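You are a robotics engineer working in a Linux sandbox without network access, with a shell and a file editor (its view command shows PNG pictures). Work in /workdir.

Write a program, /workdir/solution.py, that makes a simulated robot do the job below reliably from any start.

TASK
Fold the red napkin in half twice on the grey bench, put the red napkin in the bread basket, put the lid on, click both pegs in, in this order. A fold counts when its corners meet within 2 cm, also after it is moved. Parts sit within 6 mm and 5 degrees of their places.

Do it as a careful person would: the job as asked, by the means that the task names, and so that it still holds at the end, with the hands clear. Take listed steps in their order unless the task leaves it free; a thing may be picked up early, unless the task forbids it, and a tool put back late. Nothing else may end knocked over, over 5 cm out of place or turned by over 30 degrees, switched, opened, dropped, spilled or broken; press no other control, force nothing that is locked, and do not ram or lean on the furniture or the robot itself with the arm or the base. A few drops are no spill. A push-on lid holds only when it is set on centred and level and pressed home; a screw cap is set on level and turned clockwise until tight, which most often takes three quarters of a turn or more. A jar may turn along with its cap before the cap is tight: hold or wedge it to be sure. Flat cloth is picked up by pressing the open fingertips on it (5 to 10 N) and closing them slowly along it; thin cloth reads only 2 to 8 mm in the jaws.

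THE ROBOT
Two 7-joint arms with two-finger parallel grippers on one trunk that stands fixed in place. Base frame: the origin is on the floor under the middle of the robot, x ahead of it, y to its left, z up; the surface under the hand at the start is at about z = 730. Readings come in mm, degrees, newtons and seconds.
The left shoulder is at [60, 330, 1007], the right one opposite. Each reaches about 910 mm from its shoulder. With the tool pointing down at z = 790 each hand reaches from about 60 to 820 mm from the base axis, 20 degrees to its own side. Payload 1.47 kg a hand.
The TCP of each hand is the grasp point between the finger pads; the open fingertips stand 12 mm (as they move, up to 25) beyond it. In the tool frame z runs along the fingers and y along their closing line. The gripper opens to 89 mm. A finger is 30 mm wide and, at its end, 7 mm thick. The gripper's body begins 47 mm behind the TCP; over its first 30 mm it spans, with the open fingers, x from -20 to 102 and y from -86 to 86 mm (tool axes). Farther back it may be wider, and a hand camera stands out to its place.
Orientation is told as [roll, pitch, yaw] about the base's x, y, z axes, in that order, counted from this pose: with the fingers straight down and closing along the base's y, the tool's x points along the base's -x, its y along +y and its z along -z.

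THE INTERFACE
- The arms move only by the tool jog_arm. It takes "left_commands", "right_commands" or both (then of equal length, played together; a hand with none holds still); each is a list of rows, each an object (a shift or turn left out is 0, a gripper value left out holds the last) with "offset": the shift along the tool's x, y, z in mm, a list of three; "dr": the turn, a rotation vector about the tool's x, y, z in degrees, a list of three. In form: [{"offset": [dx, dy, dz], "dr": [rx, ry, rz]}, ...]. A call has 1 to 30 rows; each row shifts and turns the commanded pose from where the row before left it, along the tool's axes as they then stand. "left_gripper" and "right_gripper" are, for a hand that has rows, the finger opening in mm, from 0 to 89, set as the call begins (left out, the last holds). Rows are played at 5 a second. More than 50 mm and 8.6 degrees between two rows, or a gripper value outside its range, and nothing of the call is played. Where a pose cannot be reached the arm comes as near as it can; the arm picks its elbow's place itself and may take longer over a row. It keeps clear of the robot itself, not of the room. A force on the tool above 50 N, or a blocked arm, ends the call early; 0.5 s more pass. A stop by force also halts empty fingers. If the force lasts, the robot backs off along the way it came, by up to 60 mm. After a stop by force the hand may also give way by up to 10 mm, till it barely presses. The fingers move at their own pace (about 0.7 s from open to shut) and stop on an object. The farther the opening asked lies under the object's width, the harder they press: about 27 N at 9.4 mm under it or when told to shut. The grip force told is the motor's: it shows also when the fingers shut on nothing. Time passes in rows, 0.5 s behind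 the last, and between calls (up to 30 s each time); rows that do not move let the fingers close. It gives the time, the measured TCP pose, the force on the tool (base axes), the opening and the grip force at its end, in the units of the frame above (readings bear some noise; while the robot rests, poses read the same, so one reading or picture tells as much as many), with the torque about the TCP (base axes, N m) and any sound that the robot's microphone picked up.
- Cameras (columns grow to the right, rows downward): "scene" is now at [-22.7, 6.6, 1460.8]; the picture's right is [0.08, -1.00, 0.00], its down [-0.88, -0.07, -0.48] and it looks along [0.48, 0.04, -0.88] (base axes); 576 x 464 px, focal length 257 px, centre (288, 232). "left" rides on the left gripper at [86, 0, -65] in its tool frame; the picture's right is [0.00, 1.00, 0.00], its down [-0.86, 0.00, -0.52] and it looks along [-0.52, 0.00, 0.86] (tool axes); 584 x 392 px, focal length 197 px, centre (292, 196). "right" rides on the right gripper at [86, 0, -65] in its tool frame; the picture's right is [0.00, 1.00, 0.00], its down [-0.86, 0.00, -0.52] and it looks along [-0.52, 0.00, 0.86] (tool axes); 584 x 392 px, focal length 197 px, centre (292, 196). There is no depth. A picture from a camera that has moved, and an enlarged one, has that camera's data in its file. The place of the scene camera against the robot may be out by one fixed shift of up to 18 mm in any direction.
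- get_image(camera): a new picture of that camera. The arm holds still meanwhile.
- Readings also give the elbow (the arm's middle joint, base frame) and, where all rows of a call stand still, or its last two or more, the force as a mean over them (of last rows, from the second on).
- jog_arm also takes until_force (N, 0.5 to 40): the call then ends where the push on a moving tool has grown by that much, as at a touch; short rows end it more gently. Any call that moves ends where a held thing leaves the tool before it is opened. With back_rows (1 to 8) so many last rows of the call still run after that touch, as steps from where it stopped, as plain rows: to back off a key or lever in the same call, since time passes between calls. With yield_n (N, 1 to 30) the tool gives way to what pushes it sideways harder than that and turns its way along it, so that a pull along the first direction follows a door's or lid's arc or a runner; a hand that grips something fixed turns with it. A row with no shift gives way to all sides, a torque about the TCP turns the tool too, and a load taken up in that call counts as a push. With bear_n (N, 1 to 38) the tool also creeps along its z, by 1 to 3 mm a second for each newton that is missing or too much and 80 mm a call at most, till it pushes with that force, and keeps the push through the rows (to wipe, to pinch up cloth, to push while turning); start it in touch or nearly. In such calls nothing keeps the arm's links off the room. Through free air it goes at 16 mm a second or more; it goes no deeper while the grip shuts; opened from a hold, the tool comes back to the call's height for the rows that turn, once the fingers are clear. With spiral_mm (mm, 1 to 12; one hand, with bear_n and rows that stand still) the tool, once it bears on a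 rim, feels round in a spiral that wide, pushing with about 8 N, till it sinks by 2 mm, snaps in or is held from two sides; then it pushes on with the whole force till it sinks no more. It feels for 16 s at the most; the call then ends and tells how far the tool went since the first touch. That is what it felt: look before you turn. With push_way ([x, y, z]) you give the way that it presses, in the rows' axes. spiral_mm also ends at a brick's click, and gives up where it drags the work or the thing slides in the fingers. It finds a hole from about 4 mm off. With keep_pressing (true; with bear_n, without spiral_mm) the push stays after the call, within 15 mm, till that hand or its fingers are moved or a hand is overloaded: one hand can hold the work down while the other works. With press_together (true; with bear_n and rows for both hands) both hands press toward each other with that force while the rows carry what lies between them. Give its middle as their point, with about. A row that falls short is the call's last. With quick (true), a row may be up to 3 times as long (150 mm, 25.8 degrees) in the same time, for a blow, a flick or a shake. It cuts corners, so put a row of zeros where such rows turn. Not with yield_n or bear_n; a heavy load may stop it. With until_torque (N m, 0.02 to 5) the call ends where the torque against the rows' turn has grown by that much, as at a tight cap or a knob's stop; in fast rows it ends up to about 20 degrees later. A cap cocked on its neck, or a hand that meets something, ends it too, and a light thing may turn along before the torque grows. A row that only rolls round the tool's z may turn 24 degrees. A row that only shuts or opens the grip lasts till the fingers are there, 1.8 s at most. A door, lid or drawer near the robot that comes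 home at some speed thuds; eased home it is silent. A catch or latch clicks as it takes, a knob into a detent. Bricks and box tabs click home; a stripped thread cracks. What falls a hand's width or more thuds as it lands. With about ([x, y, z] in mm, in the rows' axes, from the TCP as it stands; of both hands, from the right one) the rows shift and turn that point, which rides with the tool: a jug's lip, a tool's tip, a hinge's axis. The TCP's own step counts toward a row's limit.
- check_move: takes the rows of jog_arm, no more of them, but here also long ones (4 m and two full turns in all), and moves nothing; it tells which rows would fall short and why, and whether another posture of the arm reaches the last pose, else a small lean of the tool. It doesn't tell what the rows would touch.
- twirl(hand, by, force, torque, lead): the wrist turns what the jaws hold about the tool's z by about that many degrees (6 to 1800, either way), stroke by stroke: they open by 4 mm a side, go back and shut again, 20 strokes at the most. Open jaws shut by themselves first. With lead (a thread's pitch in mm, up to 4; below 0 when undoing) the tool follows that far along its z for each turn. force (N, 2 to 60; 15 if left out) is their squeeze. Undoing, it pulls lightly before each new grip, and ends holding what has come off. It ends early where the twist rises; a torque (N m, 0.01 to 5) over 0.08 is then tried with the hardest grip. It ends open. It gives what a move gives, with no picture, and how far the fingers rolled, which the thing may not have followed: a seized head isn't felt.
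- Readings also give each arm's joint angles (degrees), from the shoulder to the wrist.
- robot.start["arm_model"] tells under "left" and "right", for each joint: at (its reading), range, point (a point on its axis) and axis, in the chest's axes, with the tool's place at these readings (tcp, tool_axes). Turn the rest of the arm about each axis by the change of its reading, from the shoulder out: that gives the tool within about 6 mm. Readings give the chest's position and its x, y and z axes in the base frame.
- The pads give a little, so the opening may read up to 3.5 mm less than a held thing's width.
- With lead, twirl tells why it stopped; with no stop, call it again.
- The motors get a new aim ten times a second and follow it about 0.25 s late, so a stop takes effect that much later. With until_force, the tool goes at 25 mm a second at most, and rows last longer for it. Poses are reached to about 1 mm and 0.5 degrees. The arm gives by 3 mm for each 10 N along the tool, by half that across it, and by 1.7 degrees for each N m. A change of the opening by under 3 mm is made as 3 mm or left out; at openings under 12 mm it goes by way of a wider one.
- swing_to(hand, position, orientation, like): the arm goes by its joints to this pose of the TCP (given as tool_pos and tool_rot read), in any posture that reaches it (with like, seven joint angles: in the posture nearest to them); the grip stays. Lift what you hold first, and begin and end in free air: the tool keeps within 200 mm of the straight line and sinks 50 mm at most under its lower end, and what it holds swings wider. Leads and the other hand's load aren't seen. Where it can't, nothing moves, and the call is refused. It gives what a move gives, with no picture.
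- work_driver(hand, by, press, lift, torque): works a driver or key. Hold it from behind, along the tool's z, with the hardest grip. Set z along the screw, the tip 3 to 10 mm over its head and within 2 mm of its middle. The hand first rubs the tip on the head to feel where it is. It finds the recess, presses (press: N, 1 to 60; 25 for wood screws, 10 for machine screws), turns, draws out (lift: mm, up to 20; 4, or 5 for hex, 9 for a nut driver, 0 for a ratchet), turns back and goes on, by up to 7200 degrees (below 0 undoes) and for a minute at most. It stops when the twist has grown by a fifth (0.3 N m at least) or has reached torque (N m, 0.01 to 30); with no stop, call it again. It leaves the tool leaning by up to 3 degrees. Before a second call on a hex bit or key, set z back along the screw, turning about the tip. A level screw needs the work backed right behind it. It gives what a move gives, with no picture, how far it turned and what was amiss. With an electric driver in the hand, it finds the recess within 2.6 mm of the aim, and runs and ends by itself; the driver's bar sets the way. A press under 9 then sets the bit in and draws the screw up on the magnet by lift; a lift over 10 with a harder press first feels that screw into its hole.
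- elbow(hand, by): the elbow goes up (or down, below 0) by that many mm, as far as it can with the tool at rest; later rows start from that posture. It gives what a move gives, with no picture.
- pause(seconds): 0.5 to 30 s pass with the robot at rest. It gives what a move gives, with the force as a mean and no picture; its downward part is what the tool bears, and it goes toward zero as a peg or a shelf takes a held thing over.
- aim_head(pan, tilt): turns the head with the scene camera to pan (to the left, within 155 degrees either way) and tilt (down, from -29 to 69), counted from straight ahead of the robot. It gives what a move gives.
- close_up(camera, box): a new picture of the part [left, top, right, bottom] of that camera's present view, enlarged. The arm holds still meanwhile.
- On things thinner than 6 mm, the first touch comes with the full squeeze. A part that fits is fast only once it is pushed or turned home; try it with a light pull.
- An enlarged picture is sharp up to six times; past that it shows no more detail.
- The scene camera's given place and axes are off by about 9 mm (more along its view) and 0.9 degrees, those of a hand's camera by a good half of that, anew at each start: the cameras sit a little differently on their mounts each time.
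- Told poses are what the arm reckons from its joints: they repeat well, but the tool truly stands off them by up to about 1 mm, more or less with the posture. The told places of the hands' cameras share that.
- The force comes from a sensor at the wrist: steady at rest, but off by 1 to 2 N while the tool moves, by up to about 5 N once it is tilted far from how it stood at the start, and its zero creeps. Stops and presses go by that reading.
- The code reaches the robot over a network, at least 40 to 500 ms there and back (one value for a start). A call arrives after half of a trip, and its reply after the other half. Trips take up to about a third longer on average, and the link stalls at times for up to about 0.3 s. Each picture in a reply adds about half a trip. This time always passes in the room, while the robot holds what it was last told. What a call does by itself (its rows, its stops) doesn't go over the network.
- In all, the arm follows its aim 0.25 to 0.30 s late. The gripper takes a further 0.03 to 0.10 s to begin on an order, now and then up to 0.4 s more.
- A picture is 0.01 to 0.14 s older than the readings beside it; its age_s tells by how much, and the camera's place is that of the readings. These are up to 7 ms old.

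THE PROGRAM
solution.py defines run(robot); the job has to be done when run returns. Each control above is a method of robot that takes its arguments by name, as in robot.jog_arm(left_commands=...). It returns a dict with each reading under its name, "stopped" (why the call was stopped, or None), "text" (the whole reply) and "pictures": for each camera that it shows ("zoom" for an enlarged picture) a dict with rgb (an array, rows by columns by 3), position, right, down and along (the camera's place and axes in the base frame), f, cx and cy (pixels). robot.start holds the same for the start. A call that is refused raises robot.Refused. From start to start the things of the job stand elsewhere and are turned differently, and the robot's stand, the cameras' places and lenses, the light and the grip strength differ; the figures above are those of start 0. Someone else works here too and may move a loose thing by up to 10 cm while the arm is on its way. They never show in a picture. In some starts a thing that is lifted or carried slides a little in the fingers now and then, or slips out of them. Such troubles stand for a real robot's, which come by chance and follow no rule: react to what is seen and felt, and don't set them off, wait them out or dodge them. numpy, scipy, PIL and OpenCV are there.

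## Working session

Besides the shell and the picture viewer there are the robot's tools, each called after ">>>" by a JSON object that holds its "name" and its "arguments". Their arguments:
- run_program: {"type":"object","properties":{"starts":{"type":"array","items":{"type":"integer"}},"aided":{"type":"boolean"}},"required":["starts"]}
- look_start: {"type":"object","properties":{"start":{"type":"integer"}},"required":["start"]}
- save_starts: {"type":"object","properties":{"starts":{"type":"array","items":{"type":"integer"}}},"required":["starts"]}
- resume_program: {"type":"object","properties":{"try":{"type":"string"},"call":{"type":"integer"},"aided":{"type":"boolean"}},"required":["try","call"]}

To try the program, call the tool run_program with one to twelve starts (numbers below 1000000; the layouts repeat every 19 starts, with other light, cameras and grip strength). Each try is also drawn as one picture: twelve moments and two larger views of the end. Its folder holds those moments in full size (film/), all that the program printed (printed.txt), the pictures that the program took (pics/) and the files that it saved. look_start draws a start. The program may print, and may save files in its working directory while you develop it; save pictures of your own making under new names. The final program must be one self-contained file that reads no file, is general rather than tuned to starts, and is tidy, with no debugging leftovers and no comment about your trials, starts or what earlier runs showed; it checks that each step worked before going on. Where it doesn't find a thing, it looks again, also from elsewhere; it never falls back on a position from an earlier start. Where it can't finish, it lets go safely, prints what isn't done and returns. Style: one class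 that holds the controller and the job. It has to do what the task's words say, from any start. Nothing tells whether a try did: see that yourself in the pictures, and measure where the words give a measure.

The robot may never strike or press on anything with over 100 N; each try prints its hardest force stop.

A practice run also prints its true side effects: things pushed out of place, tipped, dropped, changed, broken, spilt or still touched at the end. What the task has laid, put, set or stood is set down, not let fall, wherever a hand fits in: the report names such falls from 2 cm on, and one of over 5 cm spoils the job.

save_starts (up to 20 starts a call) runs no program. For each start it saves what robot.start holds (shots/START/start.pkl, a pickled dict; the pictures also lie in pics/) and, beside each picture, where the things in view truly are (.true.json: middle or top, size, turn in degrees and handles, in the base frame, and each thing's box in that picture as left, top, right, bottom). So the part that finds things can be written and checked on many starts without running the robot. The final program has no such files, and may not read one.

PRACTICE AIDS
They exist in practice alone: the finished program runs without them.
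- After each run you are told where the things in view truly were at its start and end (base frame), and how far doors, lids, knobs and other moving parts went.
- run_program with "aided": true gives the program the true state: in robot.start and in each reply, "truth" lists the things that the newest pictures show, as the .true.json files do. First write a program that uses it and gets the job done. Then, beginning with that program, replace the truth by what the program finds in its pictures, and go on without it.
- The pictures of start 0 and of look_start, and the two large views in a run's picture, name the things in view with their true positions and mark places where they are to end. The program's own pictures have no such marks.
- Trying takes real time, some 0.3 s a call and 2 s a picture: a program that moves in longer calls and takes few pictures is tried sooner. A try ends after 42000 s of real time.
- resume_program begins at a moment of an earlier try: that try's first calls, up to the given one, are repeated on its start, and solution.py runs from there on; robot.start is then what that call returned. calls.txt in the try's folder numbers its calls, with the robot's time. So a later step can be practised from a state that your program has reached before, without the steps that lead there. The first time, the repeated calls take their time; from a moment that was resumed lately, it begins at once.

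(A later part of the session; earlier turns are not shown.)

```bash
cd /workdir; cat src/d_control.py
```

```text
class Job:
    """The controller and the job. A step that goes wrong raises RuntimeError and is tried again."""

    def __init__(self, robot):
        self.robot = robot
        self.state = dict(robot.start)
        self.mount = {}
        self.wall = None
        self.lid = self.basket = self.rack = None
        self.pegs = []
        self.heap = self.lane = np.zeros((0, 2))
        self.zone = self.entry = self.way = self.last = self.stripe = self.peg_home = None
        self.seats = []
        self.folds = self.passes = self.area = self.redone = self.flips = self.searches = self.mishaps = 0
        self.stowed = self.peg_ready = self.snapped = False
        self.lost = True
        self.taken = {}
        self.chance = np.random.default_rng(0)

    # ------------------------------------------------------------ moving

    def pose(self, hand):
        axes = Rotation.from_euler('xyz', self.state[hand + '_tool_rot'], degrees=True).as_matrix() @ TOOL_DOWN
        tip = vec(*self.state[hand + '_tool_pos']) + TIP * axes[:, 2]
        yaw, lean = yaw_and_lean(axes)
        rolled = bearing(outward(hand, tip)) + 180 + SIDE[hand] * self.state[hand + '_joint angles'][6]
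        return make_pose(tip, rolled + wrap(yaw - rolled), lean)

    def opening(self, hand):
        return self.state[hand + '_opening']

    def holding(self, hand):
        return self.opening(hand) > 1 and self.state[hand + '_finger_force'] > 10

    def force(self, hand):
        return vec(*self.state[hand + '_ft_force'])

    def wall_overlap(self, pose, opening):
        """How far a hand would stand in the safety margin of the wall and its sill (below 0: clear)."""
        if self.wall is None:
            return 0.
        points = hull(pose, opening)
        limit = np.clip(.35 * (SILL_LOW - points[:, 2]) - SILL_OUT - 10, -SILL_OUT - 10, -5)
        return float(np.max(points[:, 0] - self.wall - limit))

    def aim(self, hand, tip, yaw, opening=0, uneven=40.):
        """A pose at tip that leans as little as reach and wall allow, and at most by uneven toward one finger."""
        pose, closing = make_pose(tip, wrist_yaw(hand, tip, yaw)[0]), heading(yaw + 90)
        for _ in range(60):
            if overreach(hand, pose) > 0:
                lean = pose.lean + outward(hand, tip)
            elif self.wall_overlap(pose, opening) > 0:
                lean = pose.lean + vec(1, 0, 0)
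            elif cramp(hand, pose) > 0 and norm(pose.lean) < 20:
                lean = pose.lean - outward(hand, tip)
            else:
                break
            lean -= closing * (lean @ closing - np.clip(lean @ closing, -uneven, uneven))
            pose = make_pose(tip, pose.yaw, lean * min(1, 40 / max(norm(lean), 1)))
        return pose

    def strain(self, hand, pose, opening, but=()):
        """What speaks against a pose: 0 if it is upright, in easy reach and clear of everything."""
        points = hull(pose, opening)
        low = points[points[:, 2] < BENCH_Z + 62]
        room = self.clearance(low, but).min() if len(low) else 99
        roll = wrist_yaw(hand, pose.tip, pose.yaw)[1]
        beyond = max(overreach(hand, pose), self.wall_overlap(pose, opening), BENCH_Z + 6 - points[8:, 2].min())
        return (.5 * norm(pose.lean) + 6 * max(0, 6 - room) + max(0, roll - 150) + .5 * max(0, cramp(hand, pose) - 20)
                + 100 * (roll > 170) + 100 * (beyond > 3))

    def hover(self, hand, pose, height, opening):
        """A pose over the given one, drawn toward the robot as far as reach and wall ask."""
        pose = shifted(pose, UP * height)
        while overreach(hand, pose) > 0:
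            pose = shifted(pose, -3 * outward(hand, pose.tip))
        return shifted(pose, vec(-max(0, self.wall_overlap(pose, opening)), 0, 0))

    def jog(self, rows, grip=None, limit=False, **options):
        """Play rows for one or both hands. Gives the reason of a stop; one by overload counts as a fault, unless limit."""
        arguments = {hand + '_commands': hand_rows for hand, hand_rows in rows.items()}
        for hand in rows if grip is not None else ():
            arguments[hand + '_gripper'] = float(grip[hand] if isinstance(grip, dict) else grip)
            if arguments[hand + '_gripper'] > self.opening(hand):
                self.taken.pop(hand, None)
        self.state.update(self.robot.jog_arm(**arguments, **options))
        stopped = self.state['stopped'] or ''
        self.snapped |= any(line.startswith('heard') and 'snap' in line for line in self.state['text'].splitlines())
        if not limit and ('blocked' in stopped or 'passed its limit' in stopped):
            raise RuntimeError(stopped)
        return stopped

    def hold(self, hands, rows=1, grip=None, **options):
        """Stand still, while the fingers move or the hands bear down."""
        return self.jog({hand: [{'offset': [0, 0, 0]}] * rows for hand in hands}, grip, **options)

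    def track(self, start, end, count, opening):
        """So many steps from pose to pose, which give way to the wall."""
        poses = [between(start, end, k / count) for k in range(count + 1)]
        overlaps = [self.wall_overlap(pose, opening) for pose in poses]
        return [shifted(pose, vec(min(0, max(0, overlaps[0], overlaps[-1]) - overlap), 0, 0)) for pose, overlap in zip(poses, overlaps)]

    def move(self, ways, step=45., grip=None, settle=0, **options):
        """Take one or both hands through their poses together. Gives the reason of a stop, if any."""
        ways = {hand: [self.pose(hand)] + (way if isinstance(way, list) else [way]) for hand, way in ways.items()}
        rows = {hand: [] for hand in ways}
        for leg in range(len(next(iter(ways.values()))) - 1):
            ends = {hand: way[leg:leg + 2] for hand, way in ways.items()}
            count = 1 + int(max(max(norm(b.tip - a.tip) / step, np.hypot(b.yaw - a.yaw, norm(b.lean - a.lean)) / 8)
                                for a, b in ends.values()))
            while True:
                tracks = {hand: self.track(a, b, count, self.opening(hand)) for hand, (a, b) in ends.items()}
                if all(norm(q.tip - p.tip) < 45.5 for poses in tracks.values() for p, q in zip(poses, poses[1:])):
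                    break
                count += 1
            for hand, poses in tracks.items():
                for p, q in zip(poses, poses[1:]):
                    shift = q.tip - p.tip - TIP * (q.axes[:, 2] - p.axes[:, 2])
                    turn = Rotation.from_matrix(p.axes.T @ q.axes).as_rotvec()
                    rows[hand].append({'offset': (p.axes.T @ shift).tolist(), 'dr': np.degrees(turn).tolist()})
        rows = {hand: hand_rows + [{'offset': [0, 0, 0]}] * settle for hand, hand_rows in rows.items()}
        for first in range(0, len(next(iter(rows.values()))), 30):
            stopped = self.jog({hand: hand_rows[first:first + 30] for hand, hand_rows in rows.items()}, grip, **options)
            if stopped:
                return stopped
        return ''

    def go(self, ways, step=45., grip=None, settle=0, within=8.):
        """Move, and make sure that the hands arrive."""
        goals = {hand: way[-1] if isinstance(way, list) else way for hand, way in ways.items()}
        for _ in range(3):
            stopped = self.move(ways, step, grip, settle)
            if not stopped and all(norm(self.pose(hand).tip - goal.tip) < within for hand, goal in goals.items()):
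                return
            if any(hand in self.taken and self.opening(hand) < .6 for hand in goals):
                raise RuntimeError('something slipped out of a hand')
            ways = self.remaining(ways) if stopped else goals
        raise RuntimeError('a hand does not get to its place')

    def remaining(self, ways):
        """What is left of the ways after a stop."""
        hand, way = next(iter(ways.items()))
        if not isinstance(way, list):
            return ways
        tip = self.pose(hand).tip
        detours = [norm(tip - a.tip) + norm(b.tip - tip) - norm(b.tip - a.tip) for a, b in zip(way, way[1:])]
        passed = next((k + 1 for k, detour in enumerate(detours) if detour < 2), 0)
        return {hand: way[passed:] for hand, way in ways.items()}

    def route(self, hand, goal, opening, height=110.):
        """The way up from the bench, across, and down to a pose."""
        start = self.pose(hand)
        return [self.hover(hand, pose, max(0, BENCH_Z + height - pose.tip[2]), opening) for pose in (start, goal)] + [goal]

    def travel(self, goals, grip=None, height=110., settle=0):
        """Bring hands to their poses over the things on the bench."""
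        widest = {hand: max(self.opening(hand), (grip[hand] if isinstance(grip, dict) else grip) or 0) for hand in goals}
        self.go({hand: self.route(hand, goal, widest[hand], height) for hand, goal in goals.items()}, grip=grip, settle=settle)

    def rest_pose(self, hand, aside=0.):
        return make_pose((400, SIDE[hand] * max(440, aside), 1010), 180 + SIDE[hand] * 90)

    def rest(self, *hands, aside=0.):
        """Bring hands out of the way, each to its own side, and at least by aside."""
        goals = {hand: self.rest_pose(hand, aside) for hand in hands}
        goals = {hand: goal for hand, goal in goals.items() if norm(self.pose(hand).tip - goal.tip) > 20}
        if goals:
            self.travel(goals)

    def make_room(self, hand, point):
        """Send the other hand away if it stands near where this one is to work."""
        other = HANDS[hand == 'left']
        reach = max(SIDE[other] * point[1], SIDE[other] * self.pose(hand).tip[1])
        if SIDE[other] * self.pose(other).tip[1] < reach + 330:
            self.rest(other, aside=reach + 280)

    def straighten(self, hand):
        """Give an arm its plain elbow-up posture, high over the bench."""
        now = self.pose(hand)
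        place = vec(380, SIDE[hand] * 330, 1080)
        self.go({hand: [make_pose((min(now.tip[0], 450), now.tip[1], max(now.tip[2], 1000)), now.yaw, now.lean),
                        make_pose(place, now.yaw)]}, within=40.)
        self.state.update(self.robot.swing_to(hand=hand, position=(place + UP * TIP).tolist(),
                                              orientation=[0, 0, 180 + SIDE[hand] * 20], like=[5, -10, 0, 120, 0, 70, 0]))

    def ease_arms(self):
        """Straighten an arm whose joints have wandered far from the plain posture."""
        for hand in HANDS:
            joints = self.state[hand + '_joint angles']
            if max(abs(joints[k]) for k in (0, 2, 4)) > 70 or joints[5] < 0:
                self.make_room(hand, vec(380, SIDE[hand] * 330, 0))
                self.straighten(hand)

    # ------------------------------------------------------------ looking

    def picture(self, hand, centre=None, half=None):
        """A picture by a hand's camera; with centre and half, enlarged to that part of the bench."""
        if centre is None:
            return make_view(self.robot.get_image(camera=hand)['pictures'][hand], self.mount[hand])
        pose, lens = self.pose(hand), self.lens[hand]
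        camera = SimpleNamespace(place=pose.tip + pose.axes @ CAMERA_PLACE, axes=pose.axes @ CAMERA_AXES, f=lens.f, centre=lens.centre)
        uv = project(camera, [centre + half * heading(a) for a in range(0, 360, 30)])
        size = vec(*lens.rgb.shape[1::-1])
        low, high = np.clip(uv.min(0), 0, size), np.clip(uv.max(0), 0, size)
        span = size * np.clip(((high - low) / size).max(), 1 / 6, 1)
        low = np.clip((low + high - span) / 2, 0, size - span)
        reply = self.robot.close_up(camera=hand, box=[int(round(v)) for v in (*low, *(low + span))])
        return make_view(reply['pictures']['zoom'], self.mount[hand])

    def viewpoint(self, hand, centre, distance, yaw=None, pitch=13.):
        """A pose that has the camera so far over centre, or as near to that as is safe."""
        yaw = 180 + SIDE[hand] * 90 if yaw is None else yaw
        for back in range(0, 200, 8):
            lean = vec(.15 * min(back, 110), 0, 0) - heading(yaw) * pitch
            tip = centre + vec(-back, 0, distance) - tool_axes(yaw, lean) @ CAMERA_PLACE
            pose = make_pose(tip, wrist_yaw(hand, tip, yaw)[0], lean)
            if max(overreach(hand, pose), self.wall_overlap(pose, 89)) <= 0:
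                break
        return self.hover(hand, pose, 0, 89)

    def look(self, hand, centre, half, distance, yaw=None, pitch=13., grip=None):
        goal = self.viewpoint(hand, centre, distance, yaw, pitch)
        self.make_room(hand, goal.tip)
        self.travel({hand: goal}, grip, settle=2)
        return self.picture(hand, centre, half)

    def calibrate(self):
        """Find how each hand camera truly sits, from the open fingers in its picture; the hand rolls till they show well."""
        self.lens = {hand: make_view(self.robot.get_image(camera=hand)['pictures'][hand]) for hand in HANDS}
        if min(self.opening(hand) for hand in HANDS) < 88:
            self.hold(HANDS, 4, grip=89)
        for hand in HANDS:
            (u, v), f, fits = self.lens[hand].centre, self.lens[hand].f, []
            for _ in range(7):
                box = [int(u - .68 * f), int(v - .08 * f), int(u + .68 * f), int(v + .83 * f)]
                fits.append(fit_mount(make_view(self.robot.close_up(camera=hand, box=box)['pictures']['zoom']), self.opening(hand)))
                if fits[-1][1] < .3:
                    break
                pose = self.pose(hand)
                self.go({hand: make_pose(pose.tip + (-10, SIDE[hand] * 35, 10), pose.yaw + SIDE[hand] * 40)}, settle=2)
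            mount, miss = min(fits, key=lambda fit: fit[1])
            self.mount[hand] = mount if miss < 1.5 and miss % 1 < .5 else np.zeros(6)

    def bench_grid(self, step=2.):
        return make_grid((self.wall - BENCH_DEPTH / 2, 0), (BENCH_DEPTH / 2 - 4, BENCH_HALF + 120), step)

    def survey(self, shift):
        """Map the bench from high above: wall, lid, basket, rack, pegs and napkin."""
        high = lambda hand, y: make_pose((440 + shift, y + shift, 1130), 180 + SIDE[hand] * 90)
        self.travel({'left': high('left', 540), 'right': high('right', -400)}, settle=2)
        views = [self.picture(hand) for hand in HANDS]
        self.travel({'left': high('left', 130)}, settle=2)
        views.append(self.picture('left'))
        self.wall = self.wall or find_wall(views)
        if self.wall is None:
            raise RuntimeError('the far edge of the bench is not seen')
        grid = self.bench_grid()
        self.note_weaves(views, grid)
        racks = [(view, rack) for view in views for rack in find_racks(view, grid, (self.lid, self.basket))]
        if racks and not self.rack:
            self.rack = min(racks, key=lambda pair: norm(at(pair[0].place) - pair[1].centre))[1]
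        self.pegs = []
        for view in views:
            self.note_pegs(view, grid, forget=False)
        self.heap = max((find_napkin(view, grid) for view in views), key=len)

    def note_weaves(self, views, grid):
        """Enter the lid and the basket in the map."""
        sightings = [(view, weave) for view in views for weave in find_weave(view, grid)]
        sightings.sort(key=lambda pair: (not pair[1].whole, norm(at(pair[0].place) - pair[1].centre)))
        found = {}
        for view, weave in sightings:
            if all(norm(weave.centre - other.centre) > 150 for other in found.values()):
                weave.knob = find_knob(view, weave.centre, 150)
                found.setdefault('basket' if weave.knob is None else 'lid', weave)
        if 'lid' not in found or not ('basket' in found or self.basket):
            raise RuntimeError('the lid or the basket is not seen')
        if 'basket' in found:
            self.basket = SimpleNamespace(**vars(found['basket']), half=123., level=BLOCK_TOP, hole=BASKET_HOLE, holes=[])
        covered = norm(found['lid'].centre - self.basket.centre) < 150
        self.lid = SimpleNamespace(**vars(found['lid']), half=129., level=TAB_TOP + BLOCK_TOP * covered, hole=LID_HOLE, holes=[])
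        if not covered:
            self.locate('right', self.basket)
            self.locate(hand_for(self.lid.centre), self.lid)

    def check_weaves(self, view, napkin):
        """Make sure that a picture of the napkin shows the lid and the basket only where the map has them."""
        grid = napkin.grid
        straw = colours(*top_view(view, grid, 30.)).straw & ~morph(napkin.mask, cv2.MORPH_DILATE, 15 / grid.step)
        straw = morph(ndimage.gaussian_filter(straw.astype(float), 5 / grid.step) > .3, cv2.MORPH_OPEN, 12 / grid.step)
        if self.rack:
            straw &= box_distance(grid.xy, self.rack.centre, self.rack.yaw, (46, 17)) > 20
        stray = np.minimum(*(weave_distance(grid.xy[straw], thing) for thing in (self.lid, self.basket))) > 22
        if stray.sum() * grid.step ** 2 > 300:
            raise RuntimeError('the lid or the basket has been moved')

    def note_pegs(self, view, grid, forget=True):
        """Enter the pegs that a picture shows in the map, and strike out those that it shows to be gone."""
        covered = self.lid.level > TAB_TOP
        on_lid = lambda peg: covered and box_distance(lift_to(view, peg.centre, LID_TOP), self.lid.centre, self.lid.yaw, (129, 129), 35) < 0
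        found = [peg for level in (0, LID_TOP)[:1 + covered] for peg in find_pegs(view, grid, level)
                 if on_lid(peg) == (level > 0) and self.wall - BENCH_DEPTH < peg.centre[0] < self.wall
                 and all(norm(lift_to(view, peg.centre, PEG_TOP - 6) - at(hole, PEG_TOP - 6)) > 20 for hole in self.seats)]
        if forget:
            shown = ndimage.binary_erosion(top_view(view, grid)[1], iterations=int(12 / grid.step)).astype(float)
            self.pegs = [peg for peg in self.pegs if not sample(grid, shown, [peg.centre], 0)[0]]
        for peg in found:
            twins = [other for other in self.pegs if norm(other.centre - peg.centre) < 18]
            if peg.whole or not twins:
                self.pegs = [other for other in self.pegs if all(other is not twin for twin in twins)] + [peg]
        return found

    def locate(self, hand, thing):
        """Measure the lid or the basket by its two holes. Gives whether they are seen."""
        for shift in ((0, 0, 0), (30, 0, 0), (-30, 30, 0)):
            view = self.look(hand, at(thing.centre + shift, thing.level), 195, 390)
            pair = find_hole_pair(view, thing.centre, thing.level, thing.hole)
            if pair:
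                vars(thing).update(vars(pair))
                return True
            weaves = find_weave(self.picture(hand), make_grid(thing.centre, 300, 2.))
            if weaves:
                thing.centre = min((weave.centre for weave in weaves), key=lambda centre: norm(centre - thing.centre))
        return False

    def clearance(self, points, but=()):
        """The distance of points from the things on the bench."""
        distances = [weave_distance(points, thing) for thing in (self.lid, self.basket) if all(thing is not b for b in but)]
        distances += [box_distance(points, peg.centre, bearing(peg.way), (PEG_LENGTH / 2, PEG_RADIUS), 5)
                      for peg in self.pegs if all(peg is not b for b in but)]
        if self.rack:
            distances.append(box_distance(points, self.rack.centre, self.rack.yaw, (46, 17)))
        return np.min(distances, 0)

    def free_spot(self, hands, room, cost, but=(), edge=None, back=110., for_napkin=False):
        """The cheapest place within easy reach that has so much room around it, or None. Other things leave room for the napkin."""
        xy = self.bench_grid(5.).xy.reshape(-1, 2)
        fits = (self.clearance(xy, but) > room) & (xy[:, 0] > self.wall - BENCH_DEPTH + (edge or room))
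        fits &= (xy[:, 0] < self.wall - back) & (abs(xy[:, 1]) < BENCH_HALF - (edge or room) * .6)
        for hand in hands:
            fits &= abs(np.linalg.norm(xy - SHOULDER[hand][:2], axis=1) - 450) < 225
        for taken in (self.heap, self.lane):
            if len(taken) and not for_napkin:
                fits[fits] = spatial.cKDTree(taken).query(xy[fits])[0] > room
        return at(xy[fits][np.argmin(cost(xy[fits]))]) if fits.any() else None
```

```bash
cd /workdir; cat src/e_rigid.py src/g_job.py
```

```text
    # ------------------------------------------------------------ the lid

    def let_go(self, hand, opening, rise=60.):
        """Open a little and rise."""
        self.hold([hand], 1, grip=opening)
        pose = self.pose(hand)
        self.go({hand: [shifted(pose, -25 * pose.axes[:, 2]), self.hover(hand, pose, rise, opening)]}, step=25.)

    def take_knob(self, hand, pose, opening):
        """Come down on the lid's knob and close on it. Gives the pose at which it was taken."""
        self.go({hand: shifted(pose, UP * 22)}, grip=opening)
        if self.move({hand: pose}, step=6., until_force=8):
            raise RuntimeError('the fingers landed on the knob')
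        self.hold([hand], 1, grip=0)
        if not 12 < self.opening(hand) < 36:
            raise RuntimeError('the knob was missed')
        self.taken[hand] = self.pose(hand)
        return self.pose(hand)

    def carry_lid(self, hand, centre, yaw=None, level=0.):
        """Take the lid by its knob and set it down at centre, with its holes along yaw, so high over the bench."""
        lid = self.lid
        yaw = lid.yaw if yaw is None else yaw
        options = [(wrist_yaw(hand, lid.centre, lid.yaw + 90 + a), wrist_yaw(hand, centre, yaw + 90 + b))
                   for a in (0, 180) for b in (0, 180)]
        (pick_yaw, _), (put_yaw, _) = min(options, key=lambda o: max(o[0][1], o[1][1], 110) + .3 * abs(o[0][0] - o[1][0]))
        pick = self.aim(hand, at(lid.centre, KNOB_GRIP), pick_yaw, 50)
        self.travel({hand: shifted(pick, UP * 75)}, grip=50, settle=1)
        view = self.picture(hand)
        pair = find_hole_pair(view, lid.centre, TAB_TOP, LID_HOLE)
        seen = pair.centre if pair else find_knob(view, lid.centre, 40)
        if seen is None or norm(at(seen) - lid.centre) > 10:
            raise RuntimeError('the lid is no longer where it was')
        held = self.take_knob(hand, shifted(pick, (pair or lid).centre - lid.centre), 50)
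        put = make_pose(at(centre, held.tip[2] - BENCH_Z + level), put_yaw, spin(UP * (put_yaw - pick_yaw)) @ held.lean)
        self.make_room(hand, centre)
        self.go({hand: shifted(held, UP * 75)}, step=20.)
        self.go({hand: make_pose(at(centre, KNOB_GRIP + 75), put.yaw, put.lean)}, step=30.)
        if self.opening(hand) < 12:
            raise RuntimeError('the lid slipped out')
        self.travel({hand: shifted(put, UP * 26)}, height=put.tip[2] + 26 - BENCH_Z)
        for force in (4, 6, 8):
            self.move({hand: shifted(put, -UP * 5)}, step=4., until_force=force)
            if self.pose(hand).tip[2] < put.tip[2] + 7 or not level:
                break
        else:
            raise RuntimeError('the lid does not sink onto the basket')
        lid.centre, lid.yaw, lid.level = at(centre), yaw, level + TAB_TOP
        self.let_go(hand, 50)

    def lid_spot(self):
        """A place for the lid that both hands reach."""
        near = (self.basket.centre[:2] + vec(0, 330) + vec(self.wall - 380, 0)) / 2
        for room in (175, 160, 145):
            spot = self.free_spot(HANDS, room, lambda xy: np.linalg.norm(xy - near, axis=1), [self.lid], 140, 180)
            if spot is not None:
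                return spot
        raise RuntimeError('there is no room to set the lid down')

    def measure_lid(self, hand):
        """Measure the lid. One that lies askew on something is set down flat instead."""
        if self.locate(hand, self.lid):
            return
        views = [self.look(hand, at(self.lid.centre + vec(x, 0, 0), 50), 260, 330) for x in (-110, 20)]
        knobs = [find_knob(view, self.lid.centre, 170) for view in views]
        if any(knob is None for knob in knobs):
            raise RuntimeError("the lid's knob is not seen")
        knob, spot = meeting_point(views, knobs), self.lid_spot()
        pick = self.aim(hand, knob + UP * (KNOB_GRIP - KNOB_MIDDLE), bearing(outward(hand, knob)) + 180, 64)
        self.travel({hand: shifted(pick, UP * 50)}, grip=64)
        held = self.take_knob(hand, pick, 64)
        self.taken[hand] = make_pose(at(spot, KNOB_GRIP), held.yaw, held.lean)
        self.make_room(hand, spot)
        raise RuntimeError('the lid lies askew')

    # ------------------------------------------------------------ the pegs

    def examine(self, hand, peg):
        """Look at a peg from close above. Gives the peg as it lies now."""
        centre = peg.centre
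        for _ in range(3):
            found = self.note_pegs(self.look(hand, centre, 60, 200, pitch=0., grip=40), make_grid(centre, 60, .5))
            if found and min(norm(peg.centre - centre) for peg in found) < 30:
                return min(found, key=lambda peg: norm(peg.centre - centre))
            found = found or self.note_pegs(self.look(hand, centre, 190, 380), make_grid(centre, 190, 1.2))
            if not found:
                break
            centre = min((peg.centre for peg in found), key=lambda place: norm(place - centre))
        raise RuntimeError('a peg is no longer where it was')

    def peg_grips(self, hand, peg, by_pin=False):
        """Ways to take a lying peg as (cost, pose, opening), best first: across its head, or else by its ends."""
        kinds = [(offset, askew, 38 + abs(askew) / 4, abs(offset + 11) + abs(askew) / 2)
                 for offset in (-19, -11, -3, 3) for askew in (0, -12, 12)]
        kinds += [(0, 90 + askew, 58, 25 + abs(askew)) for askew in (0, -6, 6)]
        kinds = [(offset, turn + flip, opening, cost) for offset, turn, opening, cost in kinds for flip in (0, 180)]
        floor, grips = peg.centre - UP * PEG_RADIUS, []
        spared = [peg] + [self.lid, self.basket] * int(floor[2] > BENCH_Z + 1)
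        for offset, turn, opening, cost in [(PIN_GRIP, 180, 26, 0)] if by_pin else kinds:
            yaw = bearing(peg.way) + turn
            tip = floor + offset * peg.way + UP * 5
            pitch = self.aim(hand, tip, yaw, opening, uneven=7.).lean @ heading(yaw)
            pose = self.aim(hand, tip + .18 * pitch * heading(yaw), yaw, opening, uneven=7.)
            sink = min(fingertips(pose, width)[:, 2].min() for width in (opening, opening - 14)) - floor[2] - 1.5
            pose = shifted(pose, -UP * sink)
            cost += self.strain(hand, pose, opening, spared) + .03 * wrist_yaw(hand, pose.tip, yaw)[1]
            cost += 2 * norm(pose.lean) if by_pin else 6 * max(self.mishaps - 1, 0) * self.chance.random()
            grips.append((cost, pose, opening))
        return sorted(grips, key=lambda grip: grip[0])

    def take_peg(self, hand, peg, pose, opening):
        """Close a hand on a lying peg. Gives the pose at which it was taken."""
        self.make_room(hand, pose.tip)
        self.travel({hand: shifted(pose, -pose.axes[:, 2] * 28)}, grip=opening, height=80.)
        if self.move({hand: pose}, step=6., until_force=8) and self.pose(hand).tip[2] > pose.tip[2] + 4:
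            raise RuntimeError('the fingers landed on something beside the peg')
        self.hold([hand], 1, grip=40 if opening > 50 else 0)
        if not self.holding(hand):
            raise RuntimeError('the peg was missed')
        self.pegs = [other for other in self.pegs if other is not peg]
        self.taken[hand] = self.pose(hand)
        return self.pose(hand)

    def move_peg(self, hand, peg, spot):
        """Bring a peg to spot, its pin away from the robot; one that lies by the wall is only drawn off it."""
        _, pose, opening = self.peg_grips(hand, peg)[0]
        held = self.take_peg(hand, peg, pose, opening)
        if opening > 50:
            spot, rotation = peg.centre - vec(85, 0, 0), np.eye(3)
            self.go({hand: shifted(held, vec(-85, 0, 1.5))}, step=12.)
        else:
            middle = bearing(outward(hand, spot)) + 180
            turns = [wrap(way - bearing(peg.way)) + lap for way in (0, 45, -45, 90) for lap in (-360, 0, 360)]
            turn = next((turn for turn in turns if abs(held.yaw + turn - middle) < 140), middle - held.yaw)
            rotation = spin(UP * turn)
            put = make_pose(at(spot, PEG_RADIUS) + rotation @ (held.tip - peg.centre), held.yaw + turn, rotation @ held.lean)
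            self.make_room(hand, spot)
            self.travel({hand: shifted(put, UP * 10)}, height=self.headroom(held.tip, spot))
            if not self.holding(hand):
                raise RuntimeError('the peg slipped out')
            self.move({hand: shifted(put, -UP * 1.5)}, step=4., until_force=3)
        self.let_go(hand, opening)
        self.pegs.append(SimpleNamespace(centre=at(spot, PEG_RADIUS), way=rotation @ peg.way, whole=True))
        return self.pegs[-1]

    def lay_peg(self, hand, peg):
        """Lay down a peg that stands on its head."""
        way = unit(at((self.wall - BENCH_DEPTH / 2, 0)) - at(peg.centre))
        pose = self.aim(hand, peg.centre - UP * 2.5, bearing(way), 44)
        held = self.take_peg(hand, peg, pose, 44)
        tilted = make_pose(peg.centre + 40 * way + UP * 11.5, held.yaw, -way * 45)
        self.go({hand: [shifted(held, UP * 25), shifted(tilted, UP * 12)]}, step=20.)
        self.move({hand: shifted(tilted, -UP * 12)}, step=4., until_force=3)
        self.let_go(hand, 44)

    def headroom(self, start, end):
        """How high fingertips have to pass between two places."""
        points = np.linspace(start, end, 30)
        return 105. if min(weave_distance(points, thing).min() for thing in (self.lid, self.basket)) < 70 else 38.

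    def search_pegs(self):
        """Look for a loose peg from near by: around the basket, which may hide one, and then all over the bench."""
        places = [self.basket.centre + 190 * heading(self.basket.yaw + turn) for turn in (0, 90, 180, 270)]
        places += [at((self.wall - back, y)) for y in (-470, -160, 160, 470) for back in (160, 440)]
        for place in places:
            if self.note_pegs(self.look(hand_for(place), place, 190, 380), make_grid(place, 190, 1.2), forget=False):
                return
        raise RuntimeError('no loose peg is seen')

    def fetch_peg(self):
        """Take a loose peg by its pin with the left hand."""
        if not self.pegs:
            self.search_pegs()
        peg = min(self.pegs, key=lambda peg: self.peg_grips('left', peg, by_pin=True)[0][0])
        for _ in range(5):
            hand = 'left' if peg.centre[1] > -100 else 'right'
            peg = self.examine(hand, peg)
            if not peg.whole:
                self.lay_peg(hand, peg)
                continue
            cost, pose, opening = self.peg_grips('left', peg, by_pin=True)[0]
            if hand == 'left' and cost < 12:
                return self.take_peg(hand, peg, pose, opening)
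            near = (peg.centre[:2] + 2 * vec(self.wall - 320, 130)) / 3
            spot = self.free_spot({hand, 'left'}, 70, lambda xy: np.linalg.norm(xy - near, axis=1), [peg], edge=130, back=200)
            if spot is None:
                raise RuntimeError('there is no room for a peg')
            peg = self.move_peg(hand, peg, spot)
        raise RuntimeError('the peg does not lie so that its pin can be taken')

    def hand_over(self, insert, seat):
        """Pass the peg, held by its pin, to the right hand, so that it hangs upright at the pose insert."""
        head_way = unit((0, -1, 1))
        place = vec(min(self.wall - 300, 540), max(self.basket.centre[1] + 380, 40), BENCH_Z + 75)
        give = make_pose(place, 270, (0, -45, 0))
        top = place - give.axes[:, 2] * (PEG_RADIUS - 1.5) + head_way * (PIN_GRIP + PEG_LENGTH / 2)
        frame = tool_axes(180, (0, 45, 0)) @ tool_axes(insert.yaw).T
        take = make_pose(top + frame @ (insert.tip - seat), *yaw_and_lean(frame @ insert.axes))
        take.yaw = wrist_yaw('right', take.tip, take.yaw)[0]
        self.travel({'left': give, 'right': shifted(take, head_way * 60)}, grip={'left': 0, 'right': 40}, height=75.)
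        if not self.holding('left'):
            raise RuntimeError('the peg slipped out')
        self.go({'left': give, 'right': shifted(take, head_way * 22)}, settle=1)
        if self.move({'right': take}, step=6., until_force=6):
            raise RuntimeError('the right hand met the peg end on')
        self.hold(['right'], 1, grip=0)
        if not 14 < self.opening('right') < 25:
            raise RuntimeError('the right hand missed the peg')
        self.taken['right'] = self.peg_home = make_pose(at(place + vec(0, -60, 0), 24), take.yaw, take.lean)
        self.peg_ready = True
        self.hold(['left'], 1, grip=40)
        self.go({'left': shifted(give, -give.axes[:, 2] * 60)}, step=20., settle=1)

    def hole_pose(self, hole, outside, height, opening):
        """The right hand's pose so far outside and over the top of a seated peg, closing along the lid's rim."""
        out = unit(at(hole) - self.basket.centre)
        poses = [self.aim('right', at(hole, PEG_TOP + height) + outside * out, bearing(way), opening) for way in (out, -out)]
        return min(poses, key=lambda pose: self.strain('right', pose, opening, [self.basket, self.lid]))

    def stand_peg(self, index):
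        """Stand a peg in one of the holes, through the lid's tab."""
        hole, sightings = self.seats[index], []
        if not self.holding('right'):
            self.fetch_peg()
            self.hand_over(self.hole_pose(hole, 3, -HEAD_GRIP, 40), at(hole, PEG_TOP))
        if not (index or self.mishaps or self.lid_stays()):
            self.peg_ready = False
            raise RuntimeError('the lid has been moved')
        middle = bearing(outward('right', hole)) + 180
        for yaw in sorted((middle - 90, middle + 90), key=lambda yaw: abs(yaw - self.pose('right').yaw)):
            sightings += find_holes(self.look('right', hole, 35, 200, yaw, 0.), hole, BLOCK_TOP, BASKET_HOLE, 25)[:1]
        if len(sightings) < 2 or norm(sightings[0][1] - sightings[1][1]) > 8:
            raise RuntimeError('the hole for the peg is not seen')
        self.seats[index] = (sightings[0][1] + sightings[1][1]) / 2
        insert = self.hole_pose(self.seats[index], 3, -HEAD_GRIP, 40)
        self.travel({'right': shifted(insert, UP * 30)}, height=110., settle=1)
        if not self.holding('right'):
            raise RuntimeError('the peg slipped out')
        self.peg_ready = self.snapped = False
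        self.move({'right': shifted(insert, UP * 2)}, step=4., until_force=10)
        for tries, most in enumerate((11, 8, 8)):
            pose = self.pose('right')
            if self.snapped or pose.tip[2] - insert.tip[2] <= most:
                break
            if tries == 2:
                self.go({'right': shifted(pose, UP * 30)}, step=15.)
                raise RuntimeError('the peg does not enter its hole')
            self.hold(['right'], 3, bear_n=10, spiral_mm=4)
        self.seats[index] += (pose.tip - insert.tip) * vec(1, 1, 0)
        self.let_go('right', 40, 38.)

    def press_peg(self, index):
        """Press a standing peg with closed fingers. Gives by how much it is higher than a seated one in the end.

        A slow push would tip the basket, so the pushes are short, each a little deeper than the last.
        """
        pose = self.hole_pose(self.seats[index], 0, 0, 0)
        inward, seated, proud = -outward('right', pose.tip), skimming(pose, 0, 0).tip[2], np.inf
        self.hold(['right'], 1, grip=0)
        self.travel({'right': skimming(pose, 0, 18)}, height=PEG_TOP + 28, settle=1)
        for depth in (14, 21, 25, 29, 33, 37, 37, 0):
            touched = self.move({'right': shifted(pose, -UP * 4)}, step=3., until_force=2)
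            top = self.pose('right')
            proud = top.tip[2] - seated if touched else np.inf
            if not (touched and depth) or (proud < 4 if self.snapped else proud < 1.5 and depth > 21):
                break
            self.move({'right': shifted(top, 2 * inward - 2.5 * UP)}, settle=1)
            top = self.pose('right')
            self.move({'right': [shifted(top, depth * (BEND * inward - UP)), shifted(top, 2.5 * UP - 2 * inward),
                                 shifted(top, 12 * UP - 2 * inward)]}, limit=True)
        self.go({'right': self.hover('right', pose, 50, 0)})
        return proud

    def pull_peg(self, index):
        """Try a standing peg with a light pull. Gives whether it is fast; a loose one comes out and stays in the hand."""
        pose = self.hole_pose(self.seats[index], 3, 3 - HEAD_GRIP, 50)
        self.travel({'right': shifted(pose, UP * 32)}, grip=50, height=PEG_TOP + 20, settle=3)
        idle = self.force('right')[2]
        self.move({'right': pose}, step=5., until_force=6)
        self.hold(['right'], 1, grip=0)
        held = self.pose('right')
        self.move({'right': shifted(held, UP * 22)}, step=6., settle=3)
        if self.force('right')[2] > idle - .9:
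            self.taken['right'] = self.peg_home
            return False
        self.move({'right': held}, step=6., settle=1)
        self.let_go('right', 50, 38.)
        return True

    def lid_stays(self):
        """Whether the lid's knob is still midway between the holes. If not, they are sought anew, or the pegs in them."""
        view = self.look('right', at(self.lid.centre, BLOCK_TOP), 195, 390)
        knob = find_knob(view, self.lid.centre, 120)
        if knob is None:
            return False
        centre = at(lift_to(view, knob, BLOCK_TOP + KNOB_MIDDLE), BLOCK_TOP)
        if norm(centre - np.mean(self.seats, 0)) < 10:
            return True
        marks = [hole for _, hole in find_holes(view, centre, self.lid.level, LID_HOLE, HOLE_OUT + 20)[:4]]
        marks += [peg.centre for peg in find_pegs(view, make_grid(centre, 190, 1.2), PEG_TOP - 4 - PEG_RADIUS)]
        marks = [at(mark, BLOCK_TOP) for mark in marks if abs(norm((mark - centre)[:2]) - HOLE_OUT) < 8]
        pairs = [[p, q] for p in marks for q in marks if norm(p + q - 2 * centre) < 18 and (p - q) @ (self.seats[0] - self.seats[1]) > 0]
        if pairs:
            self.seats = p, q = pairs[0]
            self.basket.centre, self.basket.yaw = at((p + q) / 2), bearing(p - q)
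        return False

    def peg_stands(self, index):
        """Whether a peg's head shows over one of the holes."""
        top = at(self.seats[index], PEG_TOP + 4)
        grid = make_grid(top, 40, .7)
        head = colours(*top_view(self.look('right', top, 50, 200, pitch=0.), grid, PEG_TOP + 4)).peg
        return head[np.linalg.norm(grid.xy - top[:2], axis=-1) < 12].mean() > .35

    # ------------------------------------------------------------ the job

    def advance_napkin(self):
        """Look at the napkin and do what it needs next. Gives whether it lies folded in the basket."""
        self.ease_arms()
        napkin, last, self.last = self.view_napkin(), self.last, None
        limit, open_way = min(18 + self.redone, 21), heading(FIRST_FOLD * (self.folds == 1))
        if np.mean(weave_distance(self.heap, self.basket) < -12) > .3:
            self.stowed = self.folds == 2 and self.stowed_miss() < limit - 3
            if not self.stowed:
                self.redone, self.folds = self.redone + 1, 0
                self.shift_napkin(napkin, self.zone)
        elif not self.folds:
            self.prepare_napkin(napkin, last)
        elif fold_miss(napkin, open_way, self.folds) > limit:
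            side, self.redone, self.folds = heading(FIRST_FOLD if self.folds == 1 else 45), self.redone + 1, 0
            self.spread(napkin, find_holds(napkin, side), top_only=True)
        elif self.folds == 1:
            self.fold_again(napkin)
            self.folds = 2
        else:
            self.locate('right', self.basket)
            self.put_napkin(napkin)
        return self.stowed

    def prepare_napkin(self, napkin, last):
        """Take one step toward a napkin that lies flat on a clear bench, and fold it once when it does."""
        if self.clear_zone(napkin):
            return
        line = find_middle_line(napkin, np.interp(self.passes, (9, 18), (.74, .6)))
        ear, area = find_dog_ear(napkin), napkin.area / NAPKIN ** 2
        if line:
            top = -unit(line.way + across(line.way))
            curled = next((out for out, most in ((top, 7.5), (-top, 12)) if self.curl(napkin, out) > most + 1.5 * self.flips), None)
            if curled is None:
                self.fold_once(line)
                self.folds, self.passes, self.area, self.way = 1, 0, .5, None
            else:
                self.flips += 1
                self.spread(napkin, corner_holds(napkin, curled), flip=True)
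        elif last == 'spread' and area > .6:
            self.smooth(napkin, -self.way)
        elif ear is not None:
            self.spread(napkin, corner_holds(napkin, ear), flip=self.curl(napkin, ear) > 9 or self.passes > 5 and self.chance.random() < .4)
        else:
            before, self.area = self.area, area
            self.spread(napkin, find_holds(napkin), top_only=area < min(.7, before + .06))

    def put_lid(self):
        """Bring the lid onto the basket, by way of a place that both hands reach. Gives whether it is seated."""
        self.heap = self.lane = np.zeros((0, 2))
        self.ease_arms()
        if self.lid.level > TAB_TOP:
            self.measure_lid('right')
            self.basket.centre, self.basket.yaw = self.lid.centre, self.lid.yaw
            self.seats = [at(hole, BLOCK_TOP) for hole in self.lid.holes]
            return True
        if norm((self.lid.centre - SHOULDER['right'])[:2]) > 690:
            self.measure_lid('left')
            self.carry_lid('left', self.lid_spot(), self.basket.yaw)
        else:
            if not self.locate('right', self.basket):
                raise RuntimeError("the basket's holes are not seen")
            self.measure_lid('right')
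            self.carry_lid('right', self.basket.centre, self.basket.yaw, BLOCK_TOP)
        return False

    def click_peg(self, index):
        """Stand a peg in a hole, unless one stands there, and click it home."""
        self.ease_arms()
        stands = False
        if self.mishaps and self.lid.level > TAB_TOP:
            if not self.lid_stays():
                self.survey(0)
            stands = not self.holding('right') and self.peg_stands(index)
        if self.mishaps and not (index or stands or self.holding('right') or self.put_lid()):
            return False
        if not stands:
            self.stand_peg(index)
        proud = self.press_peg(index)
        if not (self.snapped and proud < 4 or self.pull_peg(index) and proud < 2):
            raise RuntimeError('the peg does not click in')
        self.snapped = False
        return True

    def put_back(self, hands):
        """Set down what these hands hold, where they took it, and open them."""
        homes = {hand: self.taken[hand] for hand in hands if hand in self.taken and self.opening(hand) > .6}
        self.taken = {hand: pose for hand, pose in self.taken.items() if hand not in hands}
        if homes:
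            self.travel({hand: shifted(pose, UP * 24) for hand, pose in homes.items()}, height=130.)
            self.move({hand: shifted(pose, UP * 1) for hand, pose in homes.items()}, step=5., until_force=4)
        self.hold(hands, 1, grip={hand: min(max(self.opening(hand) + 18, 40), 89) for hand in hands})
        self.go({hand: self.hover(hand, self.pose(hand), 60, 60) for hand in hands}, step=25., within=40.)

    def recover(self):
        """Empty the hands, but for a peg that is ready for its hole, and map the bench anew."""
        self.peg_ready = self.peg_ready and self.holding('right') and self.mishaps % 3 > 0
        if self.mount:
            self.put_back(HANDS[:1] if self.peg_ready else HANDS)
            self.rest(*HANDS)
            self.ease_arms()
        else:
            self.calibrate()
            for hand in HANDS:
                self.straighten(hand)
        self.survey((0, -50, 40)[self.mishaps % 3])
        if not self.stowed:
            self.plan_zone()
        self.lost = False

    def work(self, step, rounds):
        """Repeat a step till it says that its part is done, and recover from what goes wrong. Gives whether it is."""
        self.mishaps = 0
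        for _ in range(rounds):
            try:
                if self.lost:
                    self.recover()
                if step():
                    return True
            except (RuntimeError, ValueError, IndexError, self.robot.Refused) as trouble:
                print('Trying again:', trouble)
                self.lost, self.mishaps = True, self.mishaps + 1
        return False

    def run(self):
        parts = [('fold the napkin twice and put it in the basket', self.advance_napkin, 80), ('put the lid on', self.put_lid, 18),
                 ('click the first peg in', lambda: self.click_peg(0), 14), ('click the second peg in', lambda: self.click_peg(1), 14)]
        while parts and self.work(*parts[0][1:]):
            parts.pop(0)
        try:
            if parts:
                self.put_back(HANDS)
            self.rest(*HANDS)
        except (RuntimeError, self.robot.Refused) as trouble:
            print('The hands are not drawn back:', trouble)
        print('Not done: ' + '; '.join(part[0] for part in parts) if parts else 'The job is done.')


def run(robot):
    Job(robot).run()
```

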